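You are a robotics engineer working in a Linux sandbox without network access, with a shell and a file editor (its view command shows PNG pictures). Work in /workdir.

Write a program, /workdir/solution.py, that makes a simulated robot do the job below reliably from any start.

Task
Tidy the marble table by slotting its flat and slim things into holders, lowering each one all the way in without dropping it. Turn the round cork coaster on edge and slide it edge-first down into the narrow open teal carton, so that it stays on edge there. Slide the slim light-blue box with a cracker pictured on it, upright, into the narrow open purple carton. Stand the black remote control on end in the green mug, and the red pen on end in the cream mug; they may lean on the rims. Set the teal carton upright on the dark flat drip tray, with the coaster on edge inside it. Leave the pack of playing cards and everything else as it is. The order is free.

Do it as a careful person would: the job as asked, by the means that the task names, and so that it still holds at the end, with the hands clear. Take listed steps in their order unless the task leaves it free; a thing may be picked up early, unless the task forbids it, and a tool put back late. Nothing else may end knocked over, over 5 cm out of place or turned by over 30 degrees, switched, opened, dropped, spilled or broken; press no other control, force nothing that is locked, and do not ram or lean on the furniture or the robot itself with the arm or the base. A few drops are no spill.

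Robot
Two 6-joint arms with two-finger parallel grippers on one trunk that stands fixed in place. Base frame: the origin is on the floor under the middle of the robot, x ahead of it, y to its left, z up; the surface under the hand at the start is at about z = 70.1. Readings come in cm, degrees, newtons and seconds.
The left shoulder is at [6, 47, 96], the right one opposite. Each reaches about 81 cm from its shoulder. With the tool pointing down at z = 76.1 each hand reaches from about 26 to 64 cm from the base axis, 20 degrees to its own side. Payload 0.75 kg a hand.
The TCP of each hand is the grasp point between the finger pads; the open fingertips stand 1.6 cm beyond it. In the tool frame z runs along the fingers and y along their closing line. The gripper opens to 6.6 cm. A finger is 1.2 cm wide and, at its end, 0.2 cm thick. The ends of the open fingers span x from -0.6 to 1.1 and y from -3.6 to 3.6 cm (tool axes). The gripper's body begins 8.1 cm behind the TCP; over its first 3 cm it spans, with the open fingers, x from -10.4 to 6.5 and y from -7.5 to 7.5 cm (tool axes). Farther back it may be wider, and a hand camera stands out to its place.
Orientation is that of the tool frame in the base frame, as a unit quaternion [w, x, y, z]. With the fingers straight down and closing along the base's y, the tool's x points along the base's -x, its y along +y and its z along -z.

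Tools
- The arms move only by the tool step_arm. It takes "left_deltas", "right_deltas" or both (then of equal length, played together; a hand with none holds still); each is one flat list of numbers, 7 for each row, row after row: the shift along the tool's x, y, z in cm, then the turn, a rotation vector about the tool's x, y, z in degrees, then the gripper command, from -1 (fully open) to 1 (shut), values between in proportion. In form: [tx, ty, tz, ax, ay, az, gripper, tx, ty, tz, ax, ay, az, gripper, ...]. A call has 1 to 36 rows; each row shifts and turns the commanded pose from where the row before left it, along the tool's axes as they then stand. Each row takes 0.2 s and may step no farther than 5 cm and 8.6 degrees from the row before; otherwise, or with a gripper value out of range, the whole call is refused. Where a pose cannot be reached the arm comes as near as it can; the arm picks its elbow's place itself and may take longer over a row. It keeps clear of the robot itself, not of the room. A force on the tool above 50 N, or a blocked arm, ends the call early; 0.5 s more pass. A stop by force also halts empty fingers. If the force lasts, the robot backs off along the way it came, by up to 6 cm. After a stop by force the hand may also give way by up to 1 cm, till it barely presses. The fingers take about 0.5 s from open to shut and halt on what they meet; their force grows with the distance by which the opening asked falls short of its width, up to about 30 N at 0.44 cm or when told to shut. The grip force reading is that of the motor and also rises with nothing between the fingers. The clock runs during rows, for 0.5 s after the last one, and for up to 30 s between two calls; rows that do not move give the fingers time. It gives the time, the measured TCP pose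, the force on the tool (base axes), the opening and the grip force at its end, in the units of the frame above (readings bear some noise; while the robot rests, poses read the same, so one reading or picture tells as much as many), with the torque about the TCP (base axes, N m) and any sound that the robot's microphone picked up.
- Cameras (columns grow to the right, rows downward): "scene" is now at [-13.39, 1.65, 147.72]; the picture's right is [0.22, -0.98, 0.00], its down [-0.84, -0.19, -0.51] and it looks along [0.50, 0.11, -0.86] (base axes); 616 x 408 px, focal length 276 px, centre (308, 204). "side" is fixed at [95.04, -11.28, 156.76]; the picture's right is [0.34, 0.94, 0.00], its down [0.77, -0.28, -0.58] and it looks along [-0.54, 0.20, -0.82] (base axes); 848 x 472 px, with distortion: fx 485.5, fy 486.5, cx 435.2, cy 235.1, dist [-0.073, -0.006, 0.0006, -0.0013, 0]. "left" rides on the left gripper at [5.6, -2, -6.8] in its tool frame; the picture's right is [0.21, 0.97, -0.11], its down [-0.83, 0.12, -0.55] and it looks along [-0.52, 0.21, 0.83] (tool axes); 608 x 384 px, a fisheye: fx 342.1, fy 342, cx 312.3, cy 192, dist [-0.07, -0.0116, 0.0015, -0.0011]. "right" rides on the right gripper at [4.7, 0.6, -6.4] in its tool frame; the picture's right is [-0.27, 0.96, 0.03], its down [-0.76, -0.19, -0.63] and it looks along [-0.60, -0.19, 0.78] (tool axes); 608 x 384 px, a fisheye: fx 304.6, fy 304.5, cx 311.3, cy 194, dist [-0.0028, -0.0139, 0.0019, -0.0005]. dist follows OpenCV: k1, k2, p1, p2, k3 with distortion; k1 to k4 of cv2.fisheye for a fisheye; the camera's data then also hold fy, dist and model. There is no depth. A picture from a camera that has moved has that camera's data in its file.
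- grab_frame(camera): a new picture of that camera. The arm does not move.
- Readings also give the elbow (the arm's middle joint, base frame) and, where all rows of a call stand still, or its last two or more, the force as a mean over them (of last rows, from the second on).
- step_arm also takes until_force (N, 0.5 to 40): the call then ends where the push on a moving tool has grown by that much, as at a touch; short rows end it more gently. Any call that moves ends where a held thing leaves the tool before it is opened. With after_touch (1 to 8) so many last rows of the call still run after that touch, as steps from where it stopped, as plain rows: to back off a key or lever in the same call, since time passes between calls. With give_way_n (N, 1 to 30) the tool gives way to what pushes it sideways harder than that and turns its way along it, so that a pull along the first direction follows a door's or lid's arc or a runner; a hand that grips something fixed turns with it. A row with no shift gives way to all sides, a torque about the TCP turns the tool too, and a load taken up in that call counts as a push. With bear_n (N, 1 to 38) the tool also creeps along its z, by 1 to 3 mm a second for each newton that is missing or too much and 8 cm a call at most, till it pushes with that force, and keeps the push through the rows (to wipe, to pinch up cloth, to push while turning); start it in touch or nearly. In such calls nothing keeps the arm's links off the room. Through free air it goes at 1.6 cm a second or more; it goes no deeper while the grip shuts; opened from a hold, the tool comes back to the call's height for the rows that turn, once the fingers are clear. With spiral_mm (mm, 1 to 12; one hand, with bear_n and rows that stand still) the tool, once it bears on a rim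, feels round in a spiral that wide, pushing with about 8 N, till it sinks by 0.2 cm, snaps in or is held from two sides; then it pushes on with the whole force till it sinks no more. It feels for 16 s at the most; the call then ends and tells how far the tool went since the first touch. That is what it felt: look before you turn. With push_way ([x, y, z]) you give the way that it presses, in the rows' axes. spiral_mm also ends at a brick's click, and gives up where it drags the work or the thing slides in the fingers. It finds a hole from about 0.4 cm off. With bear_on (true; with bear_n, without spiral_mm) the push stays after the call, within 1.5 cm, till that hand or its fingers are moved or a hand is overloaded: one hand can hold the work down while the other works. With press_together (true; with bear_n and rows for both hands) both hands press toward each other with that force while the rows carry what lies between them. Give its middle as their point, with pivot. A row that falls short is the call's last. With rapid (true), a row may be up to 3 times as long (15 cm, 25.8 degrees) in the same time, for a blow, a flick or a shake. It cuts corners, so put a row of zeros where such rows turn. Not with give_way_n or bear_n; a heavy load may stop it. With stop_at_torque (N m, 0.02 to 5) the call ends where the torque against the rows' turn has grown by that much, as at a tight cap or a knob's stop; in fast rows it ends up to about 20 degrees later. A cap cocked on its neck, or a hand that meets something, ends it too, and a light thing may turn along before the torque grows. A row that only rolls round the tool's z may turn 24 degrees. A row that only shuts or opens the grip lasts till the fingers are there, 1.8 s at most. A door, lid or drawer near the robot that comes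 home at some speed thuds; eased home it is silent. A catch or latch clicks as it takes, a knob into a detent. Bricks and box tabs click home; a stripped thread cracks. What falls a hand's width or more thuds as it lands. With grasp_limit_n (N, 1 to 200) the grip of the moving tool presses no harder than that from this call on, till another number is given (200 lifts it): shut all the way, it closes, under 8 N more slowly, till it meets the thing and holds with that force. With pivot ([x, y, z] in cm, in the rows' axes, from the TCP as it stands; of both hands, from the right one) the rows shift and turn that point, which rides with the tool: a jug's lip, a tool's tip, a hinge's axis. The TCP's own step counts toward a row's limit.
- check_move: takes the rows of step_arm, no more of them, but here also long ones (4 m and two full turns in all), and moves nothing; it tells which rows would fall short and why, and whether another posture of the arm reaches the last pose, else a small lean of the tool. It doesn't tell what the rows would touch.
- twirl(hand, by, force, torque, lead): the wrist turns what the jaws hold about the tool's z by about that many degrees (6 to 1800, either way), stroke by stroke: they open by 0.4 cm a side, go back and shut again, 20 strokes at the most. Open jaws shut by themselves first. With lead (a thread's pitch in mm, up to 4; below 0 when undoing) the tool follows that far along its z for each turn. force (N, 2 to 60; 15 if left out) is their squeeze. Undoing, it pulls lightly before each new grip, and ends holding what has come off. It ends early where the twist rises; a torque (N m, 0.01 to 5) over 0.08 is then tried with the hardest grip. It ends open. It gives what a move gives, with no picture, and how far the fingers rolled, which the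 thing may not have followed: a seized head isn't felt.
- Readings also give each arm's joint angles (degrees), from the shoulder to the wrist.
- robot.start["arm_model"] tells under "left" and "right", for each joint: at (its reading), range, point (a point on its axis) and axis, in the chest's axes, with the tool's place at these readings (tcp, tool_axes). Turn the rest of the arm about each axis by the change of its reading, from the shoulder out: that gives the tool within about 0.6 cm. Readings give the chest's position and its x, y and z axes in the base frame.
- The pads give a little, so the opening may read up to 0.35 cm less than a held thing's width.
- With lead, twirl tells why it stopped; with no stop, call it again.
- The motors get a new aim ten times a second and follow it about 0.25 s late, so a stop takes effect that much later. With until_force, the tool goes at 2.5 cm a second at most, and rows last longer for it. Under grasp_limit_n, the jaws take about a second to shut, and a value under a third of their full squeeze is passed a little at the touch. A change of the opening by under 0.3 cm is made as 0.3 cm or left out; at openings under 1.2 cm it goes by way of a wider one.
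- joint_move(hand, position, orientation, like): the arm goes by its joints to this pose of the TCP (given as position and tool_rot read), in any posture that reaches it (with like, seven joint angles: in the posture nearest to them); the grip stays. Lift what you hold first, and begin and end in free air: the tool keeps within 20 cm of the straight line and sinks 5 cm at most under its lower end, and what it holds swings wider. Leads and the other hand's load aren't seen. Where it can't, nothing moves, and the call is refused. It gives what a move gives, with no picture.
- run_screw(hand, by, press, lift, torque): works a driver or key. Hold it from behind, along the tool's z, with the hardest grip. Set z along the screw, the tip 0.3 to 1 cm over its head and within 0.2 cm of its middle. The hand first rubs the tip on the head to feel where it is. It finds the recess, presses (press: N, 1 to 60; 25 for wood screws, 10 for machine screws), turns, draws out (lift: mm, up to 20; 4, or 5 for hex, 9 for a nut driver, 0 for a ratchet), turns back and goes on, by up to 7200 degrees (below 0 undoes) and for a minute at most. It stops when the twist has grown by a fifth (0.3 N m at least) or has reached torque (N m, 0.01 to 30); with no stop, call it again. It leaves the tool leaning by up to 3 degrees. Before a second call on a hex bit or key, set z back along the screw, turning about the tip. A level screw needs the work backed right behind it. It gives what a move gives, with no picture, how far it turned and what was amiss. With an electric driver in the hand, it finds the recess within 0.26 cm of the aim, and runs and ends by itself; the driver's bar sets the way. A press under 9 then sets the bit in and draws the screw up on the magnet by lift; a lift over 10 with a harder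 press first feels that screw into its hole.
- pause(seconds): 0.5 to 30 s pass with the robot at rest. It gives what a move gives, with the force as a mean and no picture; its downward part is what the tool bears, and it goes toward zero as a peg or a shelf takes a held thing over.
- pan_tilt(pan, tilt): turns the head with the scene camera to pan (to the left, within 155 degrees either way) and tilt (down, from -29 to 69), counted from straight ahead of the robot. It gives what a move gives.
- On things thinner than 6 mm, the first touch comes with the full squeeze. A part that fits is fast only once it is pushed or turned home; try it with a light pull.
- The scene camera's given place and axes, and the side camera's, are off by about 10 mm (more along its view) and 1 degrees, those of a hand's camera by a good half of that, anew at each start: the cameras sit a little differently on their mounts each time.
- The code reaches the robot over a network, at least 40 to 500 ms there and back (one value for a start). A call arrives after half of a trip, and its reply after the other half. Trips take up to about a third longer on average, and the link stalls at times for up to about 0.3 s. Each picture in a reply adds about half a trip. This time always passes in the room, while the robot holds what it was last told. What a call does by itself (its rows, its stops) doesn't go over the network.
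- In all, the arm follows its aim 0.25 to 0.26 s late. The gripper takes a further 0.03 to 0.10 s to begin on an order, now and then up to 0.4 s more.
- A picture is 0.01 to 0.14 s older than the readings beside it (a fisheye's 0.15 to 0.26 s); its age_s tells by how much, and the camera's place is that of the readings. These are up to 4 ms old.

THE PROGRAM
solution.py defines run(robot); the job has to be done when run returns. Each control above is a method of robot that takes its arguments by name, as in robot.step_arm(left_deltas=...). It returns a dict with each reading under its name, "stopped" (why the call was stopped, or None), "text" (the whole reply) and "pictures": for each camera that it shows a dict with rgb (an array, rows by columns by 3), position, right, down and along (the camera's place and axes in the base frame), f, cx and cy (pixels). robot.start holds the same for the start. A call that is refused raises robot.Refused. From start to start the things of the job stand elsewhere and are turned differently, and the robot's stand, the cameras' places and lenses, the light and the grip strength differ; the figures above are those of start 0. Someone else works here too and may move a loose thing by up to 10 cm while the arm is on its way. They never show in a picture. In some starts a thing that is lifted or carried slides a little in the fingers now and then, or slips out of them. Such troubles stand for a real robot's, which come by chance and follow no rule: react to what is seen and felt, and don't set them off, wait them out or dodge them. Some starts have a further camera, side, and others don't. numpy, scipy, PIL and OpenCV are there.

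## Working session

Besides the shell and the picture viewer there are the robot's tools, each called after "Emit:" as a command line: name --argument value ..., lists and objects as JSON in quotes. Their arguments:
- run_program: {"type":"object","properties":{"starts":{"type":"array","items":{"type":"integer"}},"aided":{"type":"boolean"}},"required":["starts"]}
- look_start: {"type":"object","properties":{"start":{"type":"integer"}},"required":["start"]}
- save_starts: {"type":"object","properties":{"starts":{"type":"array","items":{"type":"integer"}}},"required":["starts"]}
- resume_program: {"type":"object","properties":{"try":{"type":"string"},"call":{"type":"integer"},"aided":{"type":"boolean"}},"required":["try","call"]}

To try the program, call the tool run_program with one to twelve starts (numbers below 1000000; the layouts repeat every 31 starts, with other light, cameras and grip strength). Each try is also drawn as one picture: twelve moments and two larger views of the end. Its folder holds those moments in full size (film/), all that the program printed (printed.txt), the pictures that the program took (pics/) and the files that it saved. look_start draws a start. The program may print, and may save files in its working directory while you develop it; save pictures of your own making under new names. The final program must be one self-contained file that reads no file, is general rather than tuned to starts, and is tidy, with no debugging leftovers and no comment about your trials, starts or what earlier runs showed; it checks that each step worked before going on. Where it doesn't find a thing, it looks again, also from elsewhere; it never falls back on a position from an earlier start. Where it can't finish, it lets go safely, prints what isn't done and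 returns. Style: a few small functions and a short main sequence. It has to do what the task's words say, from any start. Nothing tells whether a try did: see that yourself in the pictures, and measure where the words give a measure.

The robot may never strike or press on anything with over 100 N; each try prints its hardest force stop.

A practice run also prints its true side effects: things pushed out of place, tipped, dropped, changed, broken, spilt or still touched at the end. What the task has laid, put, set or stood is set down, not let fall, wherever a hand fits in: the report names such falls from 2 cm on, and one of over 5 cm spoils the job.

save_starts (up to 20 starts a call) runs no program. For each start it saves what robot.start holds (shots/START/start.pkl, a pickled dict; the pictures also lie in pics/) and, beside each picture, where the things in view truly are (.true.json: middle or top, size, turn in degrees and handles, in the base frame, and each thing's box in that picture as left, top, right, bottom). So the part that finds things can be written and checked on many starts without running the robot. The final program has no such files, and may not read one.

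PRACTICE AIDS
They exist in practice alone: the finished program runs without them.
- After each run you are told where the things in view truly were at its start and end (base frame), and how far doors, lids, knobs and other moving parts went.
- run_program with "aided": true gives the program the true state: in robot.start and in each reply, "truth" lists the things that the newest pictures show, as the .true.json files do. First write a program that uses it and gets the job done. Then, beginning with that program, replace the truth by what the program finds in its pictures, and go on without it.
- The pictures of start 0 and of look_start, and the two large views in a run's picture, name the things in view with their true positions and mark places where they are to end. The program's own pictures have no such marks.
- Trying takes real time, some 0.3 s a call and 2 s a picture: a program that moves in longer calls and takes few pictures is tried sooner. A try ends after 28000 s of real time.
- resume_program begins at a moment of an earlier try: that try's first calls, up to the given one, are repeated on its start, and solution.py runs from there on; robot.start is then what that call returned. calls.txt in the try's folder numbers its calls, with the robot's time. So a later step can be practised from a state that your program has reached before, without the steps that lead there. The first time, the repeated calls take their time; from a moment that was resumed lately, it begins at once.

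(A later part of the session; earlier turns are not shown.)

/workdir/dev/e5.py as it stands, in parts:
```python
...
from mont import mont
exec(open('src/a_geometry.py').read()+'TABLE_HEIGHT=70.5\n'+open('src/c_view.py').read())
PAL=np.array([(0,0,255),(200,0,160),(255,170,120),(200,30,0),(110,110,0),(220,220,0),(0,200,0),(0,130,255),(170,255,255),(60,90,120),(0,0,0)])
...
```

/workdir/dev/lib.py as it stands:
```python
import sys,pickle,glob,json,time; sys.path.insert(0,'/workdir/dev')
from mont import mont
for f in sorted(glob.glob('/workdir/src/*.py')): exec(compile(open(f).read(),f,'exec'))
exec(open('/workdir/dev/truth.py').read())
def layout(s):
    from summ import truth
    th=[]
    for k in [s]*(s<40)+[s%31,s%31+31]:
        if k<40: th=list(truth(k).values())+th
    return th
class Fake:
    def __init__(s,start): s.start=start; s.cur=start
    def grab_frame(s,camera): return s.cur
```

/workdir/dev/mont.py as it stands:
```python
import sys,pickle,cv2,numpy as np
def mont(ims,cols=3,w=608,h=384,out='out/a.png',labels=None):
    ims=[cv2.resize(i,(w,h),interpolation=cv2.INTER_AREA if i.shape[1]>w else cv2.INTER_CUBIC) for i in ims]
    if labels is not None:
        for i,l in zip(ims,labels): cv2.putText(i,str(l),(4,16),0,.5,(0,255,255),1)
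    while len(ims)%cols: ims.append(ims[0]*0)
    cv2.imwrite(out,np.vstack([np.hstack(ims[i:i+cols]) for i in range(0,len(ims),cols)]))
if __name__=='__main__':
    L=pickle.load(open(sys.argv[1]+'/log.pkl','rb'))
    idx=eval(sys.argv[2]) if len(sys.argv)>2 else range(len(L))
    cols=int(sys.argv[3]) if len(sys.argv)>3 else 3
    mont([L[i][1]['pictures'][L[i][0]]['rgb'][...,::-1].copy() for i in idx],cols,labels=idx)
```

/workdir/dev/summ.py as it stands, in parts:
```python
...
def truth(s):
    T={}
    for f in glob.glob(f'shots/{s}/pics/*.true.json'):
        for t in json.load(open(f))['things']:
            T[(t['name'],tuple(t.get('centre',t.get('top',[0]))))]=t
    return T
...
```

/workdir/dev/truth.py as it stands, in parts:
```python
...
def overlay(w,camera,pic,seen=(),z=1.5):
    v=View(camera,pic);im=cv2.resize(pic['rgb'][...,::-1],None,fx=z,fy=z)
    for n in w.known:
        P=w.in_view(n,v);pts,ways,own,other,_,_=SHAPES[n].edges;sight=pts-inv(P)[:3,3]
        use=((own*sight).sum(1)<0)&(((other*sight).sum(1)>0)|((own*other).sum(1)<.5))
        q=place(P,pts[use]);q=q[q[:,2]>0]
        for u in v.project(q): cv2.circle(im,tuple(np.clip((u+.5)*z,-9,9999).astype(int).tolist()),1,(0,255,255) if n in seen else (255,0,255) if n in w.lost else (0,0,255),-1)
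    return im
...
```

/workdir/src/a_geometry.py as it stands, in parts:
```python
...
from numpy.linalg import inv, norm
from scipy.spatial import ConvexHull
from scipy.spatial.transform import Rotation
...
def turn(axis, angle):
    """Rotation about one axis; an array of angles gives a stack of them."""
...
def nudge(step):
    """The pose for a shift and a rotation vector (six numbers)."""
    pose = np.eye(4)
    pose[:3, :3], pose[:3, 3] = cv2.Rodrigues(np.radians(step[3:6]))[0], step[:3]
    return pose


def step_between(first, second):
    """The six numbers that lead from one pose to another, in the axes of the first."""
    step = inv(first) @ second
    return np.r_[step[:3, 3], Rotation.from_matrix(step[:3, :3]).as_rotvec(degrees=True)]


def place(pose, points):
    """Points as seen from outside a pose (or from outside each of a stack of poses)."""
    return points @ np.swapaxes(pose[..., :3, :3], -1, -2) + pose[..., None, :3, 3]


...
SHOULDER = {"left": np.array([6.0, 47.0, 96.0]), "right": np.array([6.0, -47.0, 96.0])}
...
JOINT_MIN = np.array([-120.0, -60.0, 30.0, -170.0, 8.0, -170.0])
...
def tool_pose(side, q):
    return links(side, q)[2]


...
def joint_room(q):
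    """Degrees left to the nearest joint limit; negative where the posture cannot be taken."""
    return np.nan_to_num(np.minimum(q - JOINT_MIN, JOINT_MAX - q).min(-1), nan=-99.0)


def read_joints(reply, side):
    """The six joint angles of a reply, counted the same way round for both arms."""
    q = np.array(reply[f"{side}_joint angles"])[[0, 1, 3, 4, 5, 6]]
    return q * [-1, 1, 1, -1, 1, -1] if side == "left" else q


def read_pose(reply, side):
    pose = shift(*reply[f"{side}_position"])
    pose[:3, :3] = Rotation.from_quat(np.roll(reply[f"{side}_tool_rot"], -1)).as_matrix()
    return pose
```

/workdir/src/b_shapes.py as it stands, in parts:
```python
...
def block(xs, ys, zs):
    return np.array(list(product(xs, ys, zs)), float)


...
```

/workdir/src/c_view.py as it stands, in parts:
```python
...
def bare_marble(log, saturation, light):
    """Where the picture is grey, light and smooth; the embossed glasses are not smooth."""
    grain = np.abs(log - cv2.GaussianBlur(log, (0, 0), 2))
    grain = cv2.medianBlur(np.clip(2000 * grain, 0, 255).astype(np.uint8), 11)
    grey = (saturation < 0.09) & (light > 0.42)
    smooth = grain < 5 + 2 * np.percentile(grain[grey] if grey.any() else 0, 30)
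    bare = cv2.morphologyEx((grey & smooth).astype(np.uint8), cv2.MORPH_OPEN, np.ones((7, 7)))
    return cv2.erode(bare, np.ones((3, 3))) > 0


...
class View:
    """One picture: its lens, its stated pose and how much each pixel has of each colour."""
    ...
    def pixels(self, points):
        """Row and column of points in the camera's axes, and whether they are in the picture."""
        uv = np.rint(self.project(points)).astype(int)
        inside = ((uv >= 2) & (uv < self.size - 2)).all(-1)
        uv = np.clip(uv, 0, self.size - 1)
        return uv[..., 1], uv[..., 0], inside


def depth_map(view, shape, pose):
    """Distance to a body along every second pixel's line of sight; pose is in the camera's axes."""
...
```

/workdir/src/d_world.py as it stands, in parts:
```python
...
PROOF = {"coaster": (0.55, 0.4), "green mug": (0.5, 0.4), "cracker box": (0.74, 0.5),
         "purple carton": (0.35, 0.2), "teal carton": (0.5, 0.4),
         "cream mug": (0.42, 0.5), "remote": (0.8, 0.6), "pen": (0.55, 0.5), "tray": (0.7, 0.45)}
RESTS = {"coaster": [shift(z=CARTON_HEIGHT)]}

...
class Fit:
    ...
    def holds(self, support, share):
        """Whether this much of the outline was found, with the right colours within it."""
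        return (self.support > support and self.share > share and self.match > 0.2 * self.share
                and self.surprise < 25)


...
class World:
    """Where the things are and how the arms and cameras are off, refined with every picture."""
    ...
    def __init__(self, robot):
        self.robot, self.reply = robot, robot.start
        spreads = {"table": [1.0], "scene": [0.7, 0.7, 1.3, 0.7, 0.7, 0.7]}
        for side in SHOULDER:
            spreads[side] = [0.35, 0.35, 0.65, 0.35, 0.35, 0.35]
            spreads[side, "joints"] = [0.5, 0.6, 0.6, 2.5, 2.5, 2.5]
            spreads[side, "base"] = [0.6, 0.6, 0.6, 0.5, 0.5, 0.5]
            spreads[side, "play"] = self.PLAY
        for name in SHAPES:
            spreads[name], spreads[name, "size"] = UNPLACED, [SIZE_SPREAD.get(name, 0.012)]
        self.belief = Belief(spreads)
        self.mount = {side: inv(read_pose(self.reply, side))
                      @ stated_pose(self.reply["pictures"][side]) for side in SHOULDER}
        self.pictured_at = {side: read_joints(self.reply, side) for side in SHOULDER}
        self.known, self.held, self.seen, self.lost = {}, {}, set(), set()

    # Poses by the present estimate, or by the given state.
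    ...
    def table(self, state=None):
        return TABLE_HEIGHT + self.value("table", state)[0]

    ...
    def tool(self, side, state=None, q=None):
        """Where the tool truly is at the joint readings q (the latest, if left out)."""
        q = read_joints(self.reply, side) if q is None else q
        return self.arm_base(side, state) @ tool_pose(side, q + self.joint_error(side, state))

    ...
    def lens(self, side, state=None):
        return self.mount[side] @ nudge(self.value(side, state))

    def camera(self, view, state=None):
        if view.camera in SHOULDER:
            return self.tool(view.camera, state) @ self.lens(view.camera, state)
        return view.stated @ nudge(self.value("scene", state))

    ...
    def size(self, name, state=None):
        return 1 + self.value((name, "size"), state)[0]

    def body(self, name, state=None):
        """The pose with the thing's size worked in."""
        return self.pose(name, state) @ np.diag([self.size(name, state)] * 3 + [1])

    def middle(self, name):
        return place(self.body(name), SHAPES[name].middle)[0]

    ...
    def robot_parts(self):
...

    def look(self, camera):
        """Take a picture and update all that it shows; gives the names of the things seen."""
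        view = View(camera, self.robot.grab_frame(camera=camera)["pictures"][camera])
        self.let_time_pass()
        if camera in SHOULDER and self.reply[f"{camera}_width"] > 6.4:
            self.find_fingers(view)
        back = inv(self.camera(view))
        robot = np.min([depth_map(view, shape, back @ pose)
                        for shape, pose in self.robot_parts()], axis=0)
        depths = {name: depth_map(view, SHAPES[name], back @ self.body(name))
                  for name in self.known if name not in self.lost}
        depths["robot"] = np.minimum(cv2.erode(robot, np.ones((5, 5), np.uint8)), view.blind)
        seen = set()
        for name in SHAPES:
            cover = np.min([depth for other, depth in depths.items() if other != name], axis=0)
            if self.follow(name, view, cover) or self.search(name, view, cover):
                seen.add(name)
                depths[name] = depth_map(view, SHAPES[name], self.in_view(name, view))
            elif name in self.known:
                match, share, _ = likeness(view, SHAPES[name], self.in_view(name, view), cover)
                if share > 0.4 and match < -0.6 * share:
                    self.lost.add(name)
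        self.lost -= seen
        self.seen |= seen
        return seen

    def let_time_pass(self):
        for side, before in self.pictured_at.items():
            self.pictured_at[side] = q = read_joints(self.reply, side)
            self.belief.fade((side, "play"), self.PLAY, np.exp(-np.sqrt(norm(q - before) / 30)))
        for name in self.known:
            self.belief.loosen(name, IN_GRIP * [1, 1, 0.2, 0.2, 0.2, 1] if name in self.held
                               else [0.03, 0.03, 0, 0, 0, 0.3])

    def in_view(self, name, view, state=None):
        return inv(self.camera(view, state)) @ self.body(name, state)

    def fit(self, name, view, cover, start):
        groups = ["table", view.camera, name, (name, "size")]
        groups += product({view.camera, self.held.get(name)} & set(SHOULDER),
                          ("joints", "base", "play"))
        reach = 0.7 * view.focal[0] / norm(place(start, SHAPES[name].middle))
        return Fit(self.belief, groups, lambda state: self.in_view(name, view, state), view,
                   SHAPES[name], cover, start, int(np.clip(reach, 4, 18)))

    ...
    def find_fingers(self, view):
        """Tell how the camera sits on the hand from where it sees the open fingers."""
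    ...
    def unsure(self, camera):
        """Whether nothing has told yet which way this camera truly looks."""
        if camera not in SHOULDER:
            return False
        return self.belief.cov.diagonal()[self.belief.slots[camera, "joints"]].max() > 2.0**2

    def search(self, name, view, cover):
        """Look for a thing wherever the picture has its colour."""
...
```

View /workdir/out/a.png

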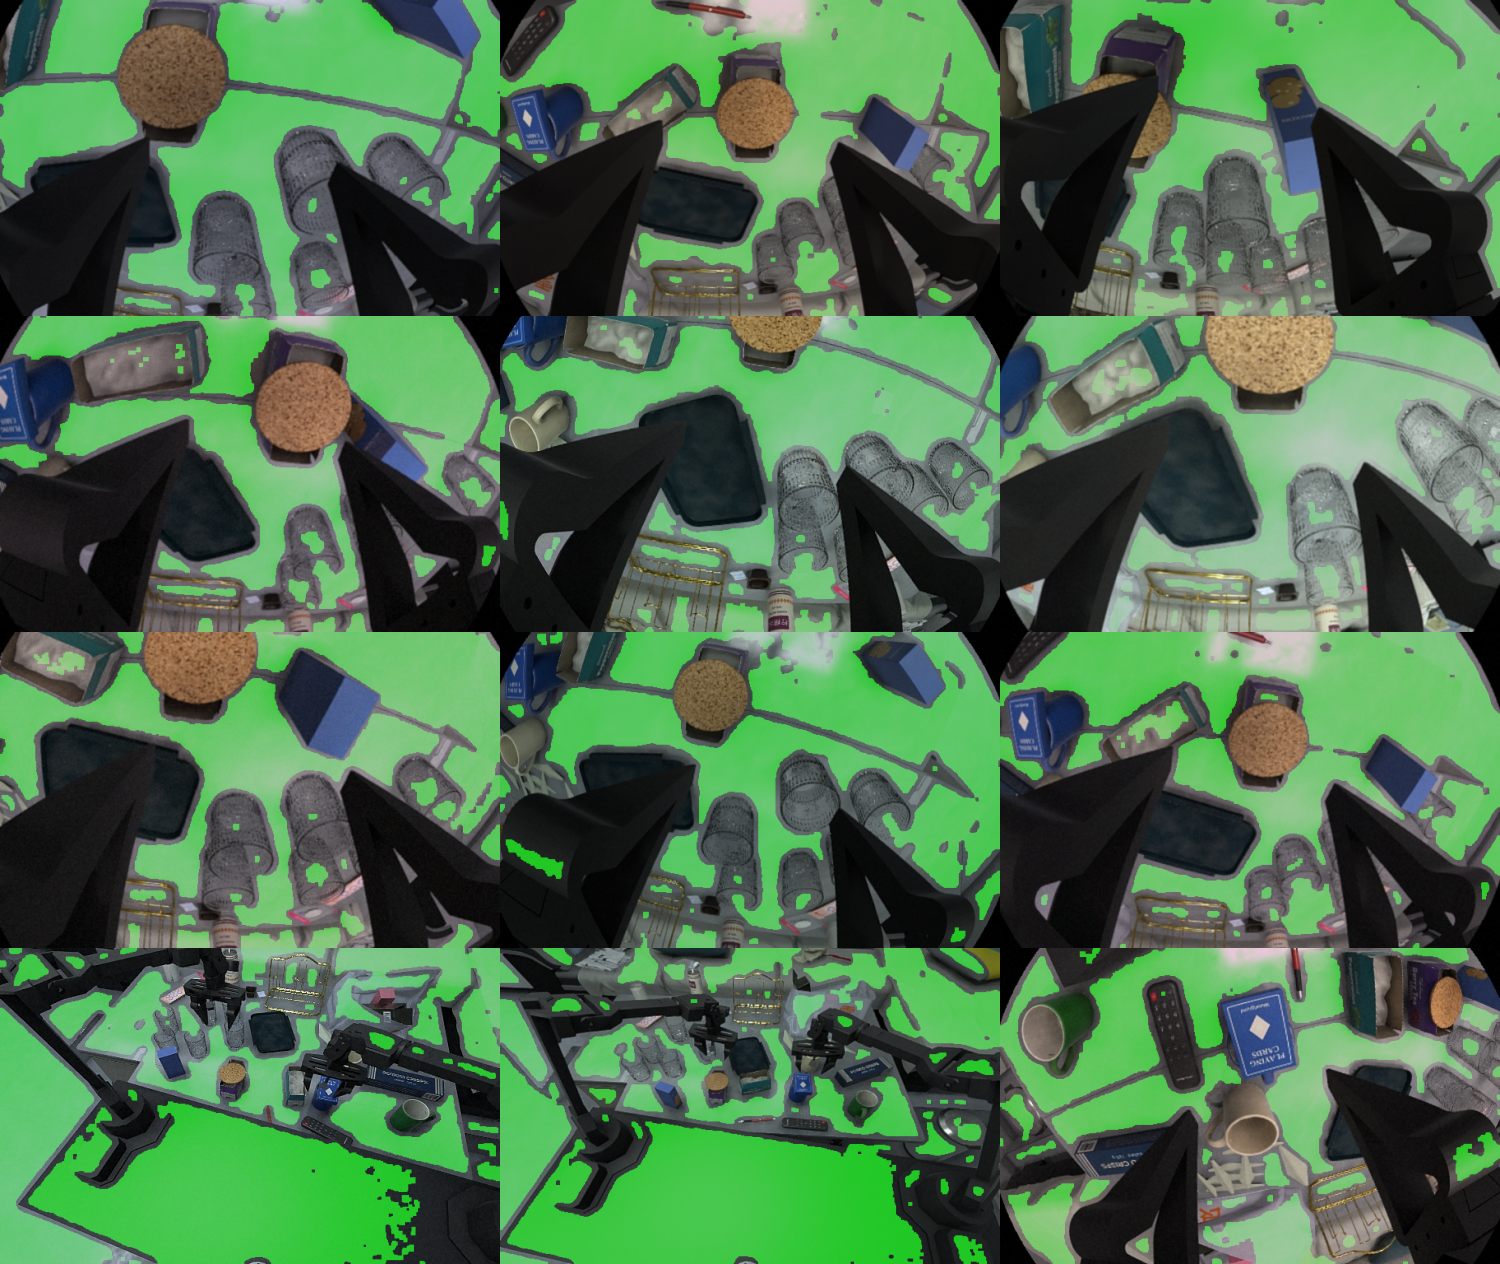

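```bash
cd /workdir && python3 - <<'E'
p='src/c_view.py'; s=open(p).read()
s=s.replace('''    bare = cv2.morphologyEx((grey & smooth).astype(np.uint8), cv2.MORPH_OPEN, np.ones((7, 7)))
    return cv2.erode(bare, np.ones((3, 3))) > 0
''','''    cores = cv2.erode((grey & smooth).astype(np.uint8), np.ones((9, 9)))
    _, patches, stats, _ = cv2.connectedComponentsWithStats(cores)
    return cv2.dilate(cores * (stats[patches, cv2.CC_STAT_AREA] > 400), np.ones((7, 7))) > 0
''')
open(p,'w').write(s)
p='src/a_geometry.py'; s=open(p).read()
s=s.replace("from scipy.spatial import","from scipy.ndimage import distance_transform_edt, map_coordinates\nfrom scipy.spatial import",1)
open(p,'w').write(s)
p='src/d_world.py'; s=open(p).read()
s=s.replace('''RESTS = {''','''CELLS = np.moveaxis(np.mgrid[-2:90, -95:96, -2:34], 0, -1).astype(np.float32)
RESTS = {''')
s=s.replace('''        self.known, self.held, self.seen, self.lost = {}, {}, set(), set()
''','''        self.known, self.held, self.views, self.lost = {}, {}, {}, set()
        self.clutter = (CELLS[..., X] > 18) & (CELLS[..., Z] > 1) & (CELLS[..., Z] < 12)
''')
a=s.index('    def look(');b=s.index('    def let_time_pass')
s=s[:a]+'''    def look(self, camera):
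        """Take a picture and update all that it shows; gives the names of the things seen."""
        picture = self.robot.grab_frame(camera=camera)["pictures"][camera]
        view = self.views[camera] = View(camera, picture)
        self.let_time_pass()
        if camera in SHOULDER and self.reply[f"{camera}_width"] > 6.4:
            self.find_fingers(view)
        depths = {name: self.depth(name, view) for name in self.known if name not in self.lost}
        depths["robot"], seen = self.robot_depth(view), set()
        for name in SHAPES:
            cover = np.min([depth for other, depth in depths.items() if other != name], axis=0)
            if self.follow(name, view, cover) or self.search(name, view, cover):
                seen.add(name)
                depths[name] = self.depth(name, view)
            elif name in depths and self.is_gone(view, depths[name], cover):
                self.lost.add(name)
                del depths[name]
        self.lost -= seen
        if seen and not self.unsure(camera):
            self.carve(view, depths, seen)
        return seen

    def depth(self, name, view):
        return depth_map(view, SHAPES[name], self.in_view(name, view))

    def robot_depth(self, view):
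        back = inv(self.camera(view))
        parts = [depth_map(view, shape, back @ pose) for shape, pose in self.robot_parts()]
        return np.minimum(grey_erosion(np.min(parts, axis=0), 5), view.blind)

    @staticmethod
    def is_gone(view, depth, cover):
        """Whether the picture shows bare table where a thing should be."""
        expected = depth < cover
        enough = expected.sum() > max(15, 0.3 * np.isfinite(depth).sum())
        return enough and view.bare[::2, ::2][expected].mean() > 0.6

    def carve(self, view, depths, seen):
        """Whatever stands on the table besides the known things is not where the marble or a flat
        thing shows through."""
        flat = [depths[name] for name in seen & {"tray", "remote", "pen"} - set(self.held)]
        clear = view.bare[::2, ::2] | np.isfinite(flat).any(0) & (view.colours[::2, ::2, FLAT].max(-1) > 0.5)
        clear &= np.isinf(depths["robot"])
        points = CELLS[self.clutter] + [0, 0, self.table()]
        row, column, inside = view.pixels(place(inv(self.camera(view)), points))
        free = inside & clear[row // 2, column // 2]
        for name in seen - set(self.held):
            plan = place(inv(self.body(name)), points) * [1, 1, 0] + SHAPES[name].middle * [0, 0, 1]
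            free |= SHAPES[name].gap(plan) < 0.9
        self.clutter[self.clutter] = ~free

'''+s[b:]
s=s.replace("RESTS = {",'FLAT = [COLOUR_INDEX[colour] for colour in ("slate", "black", "red")]\nRESTS = {')
open(p,'w').write(s)
p='src/a_geometry.py'; s=open(p).read()
s=s.replace("distance_transform_edt, map_coordinates","distance_transform_edt, grey_erosion, map_coordinates")
open(p,'w').write(s)
E
cat > src/e_room.py <<'E'
# ---------------------------------------------------------------- room to move

def lattice(xs, ys, zs, pitch=2.2):
    """Points that fill a box."""
    return block(*(np.linspace(a, b, int(abs(b - a) / pitch) + 2) for a, b in (xs, ys, zs)))


def hand_points(world, side, opening):
    """Points on the hand, in the tool's axes."""
    sections = [(1.6, -0.3, 0.8, 0.2), (-0.7, -1.3, 1.4, 1.2), (-3, -2.3, 2.0, 2.1),
                (-5, -2.6, 2.7, 2.7)]
    fingers = [block([x0, x1], [-opening / 2 - thickness, opening / 2 + thickness], [z])
               for z, x0, x1, thickness in sections]
    return np.vstack([*fingers, lattice([-3.2, 3.2], [-7.5, 7.5], [-7.3, -9.7], 2.6),
                      lattice([-3.2, 3.2], [-3.2, 3.2], [-13, -22.5], 3.3),
                      lattice([-10.6, -5.6], [-2.4, 2.4], [-9.0, -13.6], 4.7),
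                      place(world.lens(side), block([-1.1, 1.1], [-1.1, 1.1], [-2.2, 0]))])


class Room:
    """How far each place is from the table, the robot's platform and all that stands about."""

    def __init__(self, world, without=()):
        self.world, self.floor = world, np.array([0, 0, world.table()])
        nodes = CELLS + self.floor
        taken = world.clutter | (CELLS[..., X] > 83) & (CELLS[..., Z] < 28)
        self.field = np.min([distance_transform_edt(~taken) - 0.3, CELLS[..., Z],
                             PLATFORM.gap(nodes)], axis=0)
        for name in set(world.known) - set(world.held) - world.lost - set(without):
            near = np.abs(nodes - world.middle(name)).max(-1) < SHAPES[name].size.max() / 2 + 6
            gap = SHAPES[name].gap(place(inv(world.body(name)), nodes[near]))
            self.field[near] = np.minimum(self.field[near], gap)

    def gap(self, points):
        index = np.moveaxis(points - self.floor - CELLS[0, 0, 0], -1, 0)
        return map_coordinates(self.field, index, order=1, mode="nearest")

    def hand_gap(self, side, tools, opening):
        """The hand's clearance at tool poses; the fingertips may come closer than the rest."""
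        points = hand_points(self.world, side, opening)
        return (self.gap(place(tools, points)) + 0.4 * np.maximum(points[:, Z] + 3, 0)).min(-1)

    def clearance(self, side, q):
        """The clearance of the hand and of what it holds, in each of the postures q."""
        world, tools = self.world, self.world.tool(side, q=q)
        points = [hand_points(world, side, world.reply[f"{side}_width"])]
        points += [place(inv(world.tool(side)) @ world.body(name), SHAPES[name].edges[0][::4])
                   for name in world.held if world.held[name] == side]
        return self.gap(place(tools, np.vstack(points))).min(-1)


def squeeze(room, least, ample):
    """A cost that is 0 with ample room, rises to 1 at the least room and is endless below."""
    return np.where(room < least, np.inf, np.clip((ample - room) / (ample - least), 0, 1)**2)


def strain(q):
    """The cost of postures: near joint limits, or with the camera bracket near the forearm."""
    bracket = np.maximum(104 - q[..., 4], 140 - np.abs(q[..., 5]))
    return squeeze(np.fmin(joint_room(q), bracket), 0, 12) + squeeze(np.nan_to_num(q[..., 4]), 8, 30)


E
cat > src/f_arm.py <<'E'
# ---------------------------------------------------------------- moving an arm

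OPEN = 6.6
MIRROR = {"left": np.ones(6), "right": np.array([-1, 1, 1, -1, 1, -1])}
PARKED = np.array([50, -14, 100, 0, 90, 0])


class Setback(Exception):
    """A step did not work out."""


class Arm:
    """Takes an arm to wanted joint readings, allowing for the friction and sag of its joints."""

    def __init__(self, world, side):
        self.world, self.side, self.opening = world, side, OPEN
        self.extra_lag, self.forward = np.zeros((2, 6)), np.ones(6, bool)
        self.take_bearings()

    def take_bearings(self):
        self.aim = read_pose(self.world.reply, self.side)
        self.wanted = self.joints()

    def joints(self):
        return read_joints(self.world.reply, self.side)

    def width(self):
        return self.world.reply[f"{self.side}_width"]

    def lag(self, q):
        """By how much each joint will read more than it is told, going the way it last went."""
        load = np.sin(np.radians(q[1] + 11.3)) + 0.65 * np.sin(np.radians(q[1] + q[2]))
        usual = np.array([[0.15, 0.3 + 1.2 * load, 0.55, 0.25, 0.25, 0.25],
                          [-0.15, -0.55, -0.35, -0.25, -0.25, -0.25]])
        return np.choose(self.forward, usual + self.extra_lag)

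    def rows_to(self, pose):
        """Rows of step_arm that take the commanded pose to this one."""
        step, rows = step_between(self.aim, pose), []
        count, start = int(max(norm(step[:3]) / 4.8, norm(step[3:]) / 8.3)) + 1, self.aim
        for part in np.arange(1, count + 1) / count:
            before, self.aim = self.aim, start @ nudge(part * step)
            rows.append(step_between(before, self.aim))
        return rows

    def send(self, rows, **options):
        grip = 1 - 2 * self.opening / OPEN
        for first in range(0, len(rows), 36):
            deltas = [float(number) for row in rows[first:first + 36] for number in (*row, grip)]
            reply = self.world.robot.step_arm(**{f"{self.side}_deltas": deltas}, **options)
            self.world.reply = reply
            if reply["stopped"]:
                self.take_bearings()
                raise Setback(f"the {self.side} arm stopped: {reply['stopped']}")

    def follow(self, path, free=True, **options):
        """Go through these postures; where the arm ends up free, learn from how far it is off."""
        rows = []
        for q in path:
            self.forward = np.where(np.abs(q - self.wanted) > 0.03, q > self.wanted, self.forward)
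            self.wanted = q
            rows += self.rows_to(tool_pose(self.side, q - self.lag(q)))
        self.send(rows + [np.zeros(6)], **options)
        miss = self.joints() - self.wanted
        if free:
            self.extra_lag[self.forward.astype(int), range(6)] += miss
            self.extra_lag = np.clip(self.extra_lag, -2, 2)

    def settle(self, tolerance=0.15):
        """Correct the joints that came to rest off the mark."""
        wanted = self.wanted
        for _ in range(3):
            self.wanted = q = self.joints()
            miss = step_between(tool_pose(self.side, q), tool_pose(self.side, wanted))
            if norm(miss[:3]) + 0.05 * norm(miss[3:]) < tolerance:
                break
            self.follow([np.where(np.abs(wanted - q) > [0.08, 0.08, 0.1, 0.2, 0.2, 0.4], wanted, q)])
        self.wanted = self.joints()

    def slide(self, *poses, pace=1.2, **options):
        """Take the tool in straight lines through these true poses, by pace cm a row."""
        start, path = self.world.tool(self.side, q=self.wanted), []
        for pose in poses:
            step = step_between(start, pose)
            count = int(max(norm(step[:3]), norm(step[3:]) / 2.5) / pace) + 1
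            path += [start @ nudge(part * step) for part in np.arange(1, count + 1) / count]
            start = pose
        path = self.world.joints(self.side, np.array(path))
        if joint_room(path).min() < -4:
            raise Setback(f"the {self.side} arm cannot reach there")
        self.follow(path, **options)

    def travel(self, goal):
        """Go to a posture by the joints, raised on the way as far as is needed to clear all."""
        start, room = self.wanted, Room(self.world)
        routes = []
        for rise in (0, 3, 6, 10, 15, 20, 30, 40):
            up = np.array([0, -rise, 0, 0, 0, 0])
            stops = np.array([start, start + up, goal + up, goal])
            stops[1:3] = np.maximum(stops[1:3], JOINT_MIN)
            path = np.vstack([np.linspace(a, b, int(norm((b - a) / [3, 3, 4, 6, 6, 7])) + 2)[1:]
                              for a, b in zip(stops, stops[1:]) if np.any(a != b)] or [goal])
            gaps = room.clearance(self.side, np.vstack([start, path]))
            tools = tool_pose(self.side, np.vstack([start, path]))[:, :3, 3]
            needed = np.minimum(gaps[0] - 0.3 + 0.15 * norm(tools - tools[0], axis=1),
                                gaps[-1] - 0.3 + 0.15 * norm(tools - tools[-1], axis=1))
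            routes.append((np.max(np.minimum(needed, 3.5) - gaps), path))
            if routes[-1][0] <= 0:
                break
        self.follow(min(routes, key=lambda route: route[0])[1])

    def park(self):
        if norm(self.wanted - PARKED * MIRROR[self.side]) > 5:
            self.travel(PARKED * MIRROR[self.side])

    def grip(self, opening, **options):
        self.opening = opening
        self.send([np.zeros(6)] * 2, **options)


E
cat > src/h_jobs.py <<'E'
# ---------------------------------------------------------------- the job

SURVEY = np.array([[25, -12, 95, 0, 102, 25], [-5, 20, 70, 20, 80, -75], [-55, 5, 85, -10, 97, -55],
                   [-35, 25, 65, -20, 75, 50], [-25, 22, 75, 0, 75, -25]])


def take_turn(arms, side):
    """The arm on this side, with the other one out of its way."""
    for arm in arms.values():
        if arm.side != side:
            arm.park()
    return arms[side]


def survey(world, arms):
    """Look over the whole table with every camera."""
    world.reply = world.robot.pan_tilt(pan=0, tilt=52)
    world.look("scene")
    for side in arms:
        world.look(side)
    for side in arms:
        arm = take_turn(arms, side)
        for posture in SURVEY:
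            arm.travel(posture * MIRROR[side])
            world.look(side)
    arm.park()
    world.look("scene")
E
cat > dev/hooks.py <<'E'
import pickle,time
exec(open('/workdir/dev/truth.py').read())
LOG=[];MOVES=[];SAVE_PICS=True
class Tap:
    def __init__(s,r): s.r=r;s.last=None
    def __getattr__(s,k): return getattr(s.r,k)
    def grab_frame(s,camera): s.last=s.r.grab_frame(camera=camera);return s.last
def dump(w,name):
    d={k:v for k,v in w.__dict__.items() if k not in('robot','views','belief')};d['mean']=w.belief.mean;d['cov']=w.belief.cov
    pickle.dump(d,open(name,'wb'))
def note(*a): print(*a,file=open('notes.txt','a'))
def TRACE(w,name,view,fit):
    if fit.holds(*PROOF[name]): note('   new',name,w.middle(name),round(fit.support,2),round(fit.share,2))
_init=World.__init__
def init(w,robot): _init(w,Tap(robot));globals()['W']=w
World.__init__=init
_look=World.look
def look(w,camera):
    T0=w.tool(camera) if camera!='scene' else None
    seen=_look(w,camera);r=w.robot.last;i=len(LOG);LOG.append((camera,r,w.reply))
    cv2.imwrite(f'o{i:03d}.jpg',overlay(w,camera,r['pictures'][camera],seen))
    note(f'pic {i}',camera,w.reply['time_s'],' '.join(n[:5] for n in SHAPES if n in seen),'LOST' if w.lost else '',w.lost or '',step_between(T0,w.tool(camera)).round(1) if T0 is not None else '')
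    return seen
World.look=look
_follow=Arm.follow
def follow(a,path,**o):
    _follow(a,path,**o);m=a.joints()-a.wanted
    note('   move',a.side[0],len(path),'to',a.wanted.round(0),'miss',m.round(1),(tool_pose(a.side,a.joints())-tool_pose(a.side,a.wanted))[:3,3].round(2),'w',a.width())
Arm.follow=follow
E
cat > dev/t1.py <<'E'
def run(robot):
    world=World(robot);arms={s:Arm(world,s) for s in SHOULDER}
    survey(world,arms);dump(world,'world.pkl');pickle.dump((robot.start,LOG),open('log.pkl','wb'))
    print(set(SHAPES)-set(world.known),world.lost)
E
cat > dev/build.sh <<'E'
#!/bin/bash
cd /workdir; cat src/*.py "$@" > solution.py; python3 -c "import ast;ast.parse(open('solution.py').read())"; wc -l solution.py
E
chmod +x dev/build.sh; dev/build.sh dev/hooks.py dev/t1.py
```

```text
1028 solution.py
```

Emit:
run_program --starts '[0,13]' --aided true

```text
start 0: the program ran to its end; ended at 80 s after 29 calls; force stops 0; side effects: none; picture: runs/007_start0/film.png
truly, at the start (base frame, cm): remote control middle [34.2, -9.4, 71.0], turned -1.0 degrees; pen middle [29.0, 21.5, 70.6], turned -50.0 degrees; mug top [61.1, -9.9, 70.8], turned 2.0 degrees; coaster middle [43.4, 30.2, 77.7], turned -86.0 degrees; tea carton top [39.2, 8.2, 70.4], turned 166.0 degrees; cracker box middle [30.3, 51.9, 76.2], turned 158.0 degrees; tea carton top [43.4, 30.2, 70.4], turned 4.0 degrees; peppermint tea box middle [39.2, 8.2, 73.8], turned 166.0 degrees; drip tray middle [67.9, 18.5, 70.9], turned -75.0 degrees; pack of cards middle [44.0, -2.9, 80.5], turned -86.0 degrees; berry tea box middle [43.4, 30.2, 73.8], turned 4.0 degrees; mug middle [47.3, -2.6, 74.9], turned 4.0 degrees; embossed glass middle [52.9, 47.5, 75.5], turned -51.0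 degrees; mug middle [44.9, -26.2, 74.9], turned -83.0 degrees; embossed glass middle [65.2, 38.8, 75.5], turned 25.0 degrees; embossed glass middle [51.3, 60.7, 75.5], turned -121.0 degrees
truly, at the end (base frame, cm): remote control middle [34.2, -9.4, 71.0], turned -1.0 degrees; pen middle [29.0, 21.5, 70.6], turned -50.0 degrees; mug top [61.1, -9.9, 70.8], turned 2.0 degrees; coaster middle [43.4, 30.2, 77.7], turned -86.0 degrees; tea carton top [39.2, 8.2, 70.4], turned 166.0 degrees; cracker box middle [30.3, 51.9, 76.2], turned 158.0 degrees; peppermint tea box middle [39.2, 8.2, 73.8], turned 166.0 degrees; drip tray middle [67.9, 18.5, 70.9], turned -75.0 degrees; embossed glass middle [51.3, 60.7, 75.5], turned -121.0 degrees
truly, parts that move: tea box flap turns from 0 (shut) to 160 (open) degrees: 85.3 at the start, 85.3 to 85.3 on the way, 85.3 at the end
set() set()

start 13: the program ran to its end; ended at 79 s after 29 calls; force stops 0; side effects: none; picture: runs/007_start13/film.png
truly, at the start (base frame, cm): remote control middle [31.2, -55.5, 71.9], turned 78.0 degrees; mug top [19.6, -68.6, 71.7], turned -30.0 degrees; pen middle [26.5, -34.9, 71.5], turned -10.0 degrees; coaster middle [37.7, -11.5, 78.6], turned -96.0 degrees; tea carton top [34.3, -24.8, 71.3], turned 173.0 degrees; cracker box middle [37.4, 4.8, 77.1], turned 113.0 degrees; tea carton top [37.7, -11.5, 71.3], turned -6.0 degrees; peppermint tea box middle [34.3, -24.8, 74.7], turned 173.0 degrees; drip tray middle [62.2, -26.6, 71.8], turned 155.0 degrees; pack of cards middle [32.5, -44.1, 81.5], turned -96.0 degrees; berry tea box middle [37.7, -11.5, 74.7], turned -6.0 degrees; mug middle [35.8, -44.5, 75.8], turned -6.0 degrees; embossed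 glass middle [51.0, 1.3, 76.4], turned 13.0 degrees; mug middle [46.9, -52.0, 75.8], turned -88.0 degrees; embossed glass middle [59.9, -6.0, 76.4], turned 18.0 degrees; mug middle [21.2, -69.5, 75.8], turned -30.0 degrees
truly, at the end (base frame, cm): remote control middle [31.2, -55.5, 71.9], turned 78.0 degrees; mug top [19.6, -68.6, 71.7], turned -30.0 degrees; pen middle [26.5, -34.9, 71.5], turned -10.0 degrees; mug top [46.9, -50.2, 71.7], turned -88.0 degrees; coaster middle [37.7, -11.5, 78.6], turned -96.0 degrees; tea carton top [34.3, -24.8, 71.3], turned 173.0 degrees; cracker box middle [37.4, 4.8, 77.1], turned 113.0 degrees; tea carton top [37.7, -11.5, 71.3], turned -6.0 degrees; peppermint tea box middle [34.3, -24.8, 74.7], turned 173.0 degrees; drip tray middle [62.2, -26.6, 71.8], turned 155.0 degrees; mug middle [21.2, -69.5, 75.8], turned -30.0 degrees; pack of cards middle [32.5, -44.1, 81.5], turned -96.0 degrees; crisp box middle [47.0, -74.8, 73.1], turned -104.0 degrees; mug middle [35.8, -44.5, 75.8], turned -6.0 degrees; mug middle [46.9, -52.0, 75.8], turned -88.0 degrees; tea box flap middle [64.6, -69.0, 85.3], turned to 75.1 degrees (shut 0.0, open 160.0)
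truly, parts that move: tea box flap turns from 0 (shut) to 160 (open) degrees: 75.1 at the start, 75.1 to 75.1 on the way, 75.1 at the end
set() set()
```

```bash
cd /workdir && cat runs/007_start13/notes.txt; cat > dev/ov.py <<'E'
import sys,glob,cv2
sys.path.insert(0,'/workdir/dev')
from mont import mont
F=sorted(glob.glob(sys.argv[1]+'/o*.jpg'));idx=list(eval(sys.argv[2])) if len(sys.argv)>2 else range(len(F))
cols=int(sys.argv[3]) if len(sys.argv)>3 else 4
w=min(900,1560//cols);mont([cv2.imread(F[i]) for i in idx if i<len(F)],cols,w,int(w*.63),labels=idx)
E
cat >> dev/lib.py <<'E'
def load_world(path):
    d=pickle.load(open(path,'rb'));w=World(Fake(pickle.load(open('/workdir/shots/0/start.pkl','rb'))))
    w.belief.mean=d.pop('mean');w.belief.cov=d.pop('cov');w.__dict__.update(d);return w
def heightmap(w,things=()):
    h=(w.clutter*CELLS[...,2]).max(-1);im=cv2.applyColorMap((h*22).astype(np.uint8),cv2.COLORMAP_VIRIDIS);im=cv2.resize(im[::-1,::-1],None,fx=4,fy=4,interpolation=0)
    px=lambda p:(int((95-p[1])*4+2),int((89-p[0])*4+2))
    for n in w.known:
        for p in place(w.body(n),SHAPES[n].edges[0][::3]): cv2.circle(im,px(p),0,(255,255,255))
    for t in things:
        if t['name']=='embossed glass': cv2.circle(im,px(t['centre']),16,(0,0,255))
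        if t['name']=='mug' and 'centre' in t: d=turn(Z,t['yaw'])[:3,0];cv2.line(im,px(t['centre']+2*d),px(t['centre']+5.9*d),(0,0,255))
    return im
E
cat > dev/hm.py <<'E'
exec(open('/workdir/dev/lib.py').read())
mont([heightmap(load_world(d+'/world.pkl'),layout(int(d.split('start')[1]))) for d in sys.argv[1:]],2,764,368,out='out/b.png',labels=sys.argv[1:])
E
python3 dev/ov.py runs/007_start13 "range(2,14)"; python3 dev/hm.py runs/007_start*
```

```text
   new teal carton [ 35.96 -25.36  74.25] 0.81 1.0
   new pen [ 27.28 -35.17  71.13] 0.8 0.66
   new tray [ 65.06 -27.77  71.63] 0.94 0.99
pic 0 scene 1.3 teal  pen tray   
pic 1 left 1.3    [-0.  0.  0. -0.  0.  0.]
   new coaster [ 35.42 -16.15  78.56] 0.8 1.0
   new green mug [ 20.24 -69.59  75.18] 0.75 1.0
   new cream mug [ 48.1  -50.07  75.54] 0.79 1.0
   new remote [ 31.52 -55.3   71.66] 0.91 1.0
pic 2 right 1.3 coast green teal  cream remot pen tray   [-0.   1.2 -0.  -4.9 -0.1  3.7]
   move r 19 to [-50. -14. 100.   0.  90.   0.] miss [-0.4  0.6 -0.2  0.8  0.4 -0.4] [ 0.09  0.   -0.21] w 6.61
   move l 41 to [ 25. -12.  95.   0. 102.  25.] miss [ 1.8  0.5  0.8 -1.1 -0.2  1.6] [-0.25  0.43 -0.63] w 6.61
pic 3 left 19.2    [-0.  0.  0. -0.  0. -0.]
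   move l 22 to [ -5.  20.  70.  20.  80. -75.] miss [ 0.8  0.   0.6 -0.6 -0.6  0.7] [-0.04  0.49 -0.39] w 6.61
pic 4 left 25.0    [-0.  0.  0. -0. -0. -0.]
   move l 19 to [-55.   5.  85. -10.  97. -55.] miss [-0.8 -1.4 -0.4 -0.2  0.  -1.5] [-0.57 -0.19  1.09] w 6.61
pic 5 left 30.1  LOST {'pen'} [ 0.  0. -0.  0. -0. -0.]
   move l 19 to [-35.  25.  65. -20.  75.  50.] miss [-1.4 -0.6 -0.1 -0.8  0.4  0.1] [-1.19 -1.07  0.68] w 6.61
   new purple carton [ 38.32 -11.35  74.79] 0.62 0.56
pic 6 left 35.3 coast purpl teal  cream tray LOST {'pen'} [ 1.1  0.2  0.1 -0.4  4.6  1.9]
   move l 13 to [-25.  22.  75.   0.  75. -25.] miss [ 0.   0.6  0.2  0.8 -0.3 -0.2] [ 0.15  0.23 -0.61] w 6.61
pic 7 left 40.0  LOST {'pen'} [-0.  -0.  -0.   0.1 -0.  -0. ]
   move l 29 to [ 50. -14. 100.   0.  90.   0.] miss [ 1.1  1.4  0.3 -0.2 -0.1  1.4] [-0.24  0.51 -0.89] w 6.61
   move r 10 to [-25. -12.  95.   0. 102. -25.] miss [-0.2 -0.3  0.2 -0.4 -0.3 -0.4] [-0.12 -0.2   0.04] w 6.61
   new cracker box [37.85  6.08 77.03] 0.81 0.87
pic 8 right 50.1 coast green crack purpl teal  cream remot tray LOST {'pen'} [ 0.1  0.2 -0.1 -0.8  0.  -0.2]
   move r 22 to [  5.  20.  70. -20.  80.  75.] miss [ 0.1  0.2 -0.1  0.1 -0.1  0.2] [ 0.09  0.13 -0.12] w 6.61
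pic 9 right 56.3 green cream remot LOST {'pen'} [-0.4 -0.2  0.2  1.2 -0.5 -0.7]
   move r 19 to [55.  5. 85. 10. 97. 55.] miss [ 0.3  0.3  0.1 -0.9 -0.3  0.5] [ 0.15  0.02 -0.3 ] w 6.61
pic 10 right 61.6 coast green crack purpl teal  pen tray   [-0.  -0.1 -0.  -0.2 -0.1 -0.1]
   move r 19 to [ 35.  25.  65.  20.  75. -50.] miss [ 0.4  0.1 -0.1  0.1  0.3  0.2] [-0.32  0.28 -0.05] w 6.61
pic 11 right 67.1 crack   [ 0.  -0.2  0.   0.3 -0.1  0. ]
   move r 13 to [25. 22. 75.  0. 75. 25.] miss [ 0.1  0.2 -0.4 -0.7 -0.2  0.4] [ 0.28 -0.03  0.07] w 6.61
pic 12 right 71.1 cream remot tray   [ 0.1  0.1  0.1 -0.2  0.1 -0.1]
   move r 29 to [-50. -14. 100.   0.  90.   0.] miss [-0.7 -0.1  0.5  0.9 -0.1 -0.8] [-0.13  0.08 -0.22] w 6.61
pic 13 scene 78.3 coast crack teal  cream remot pen tray   
```

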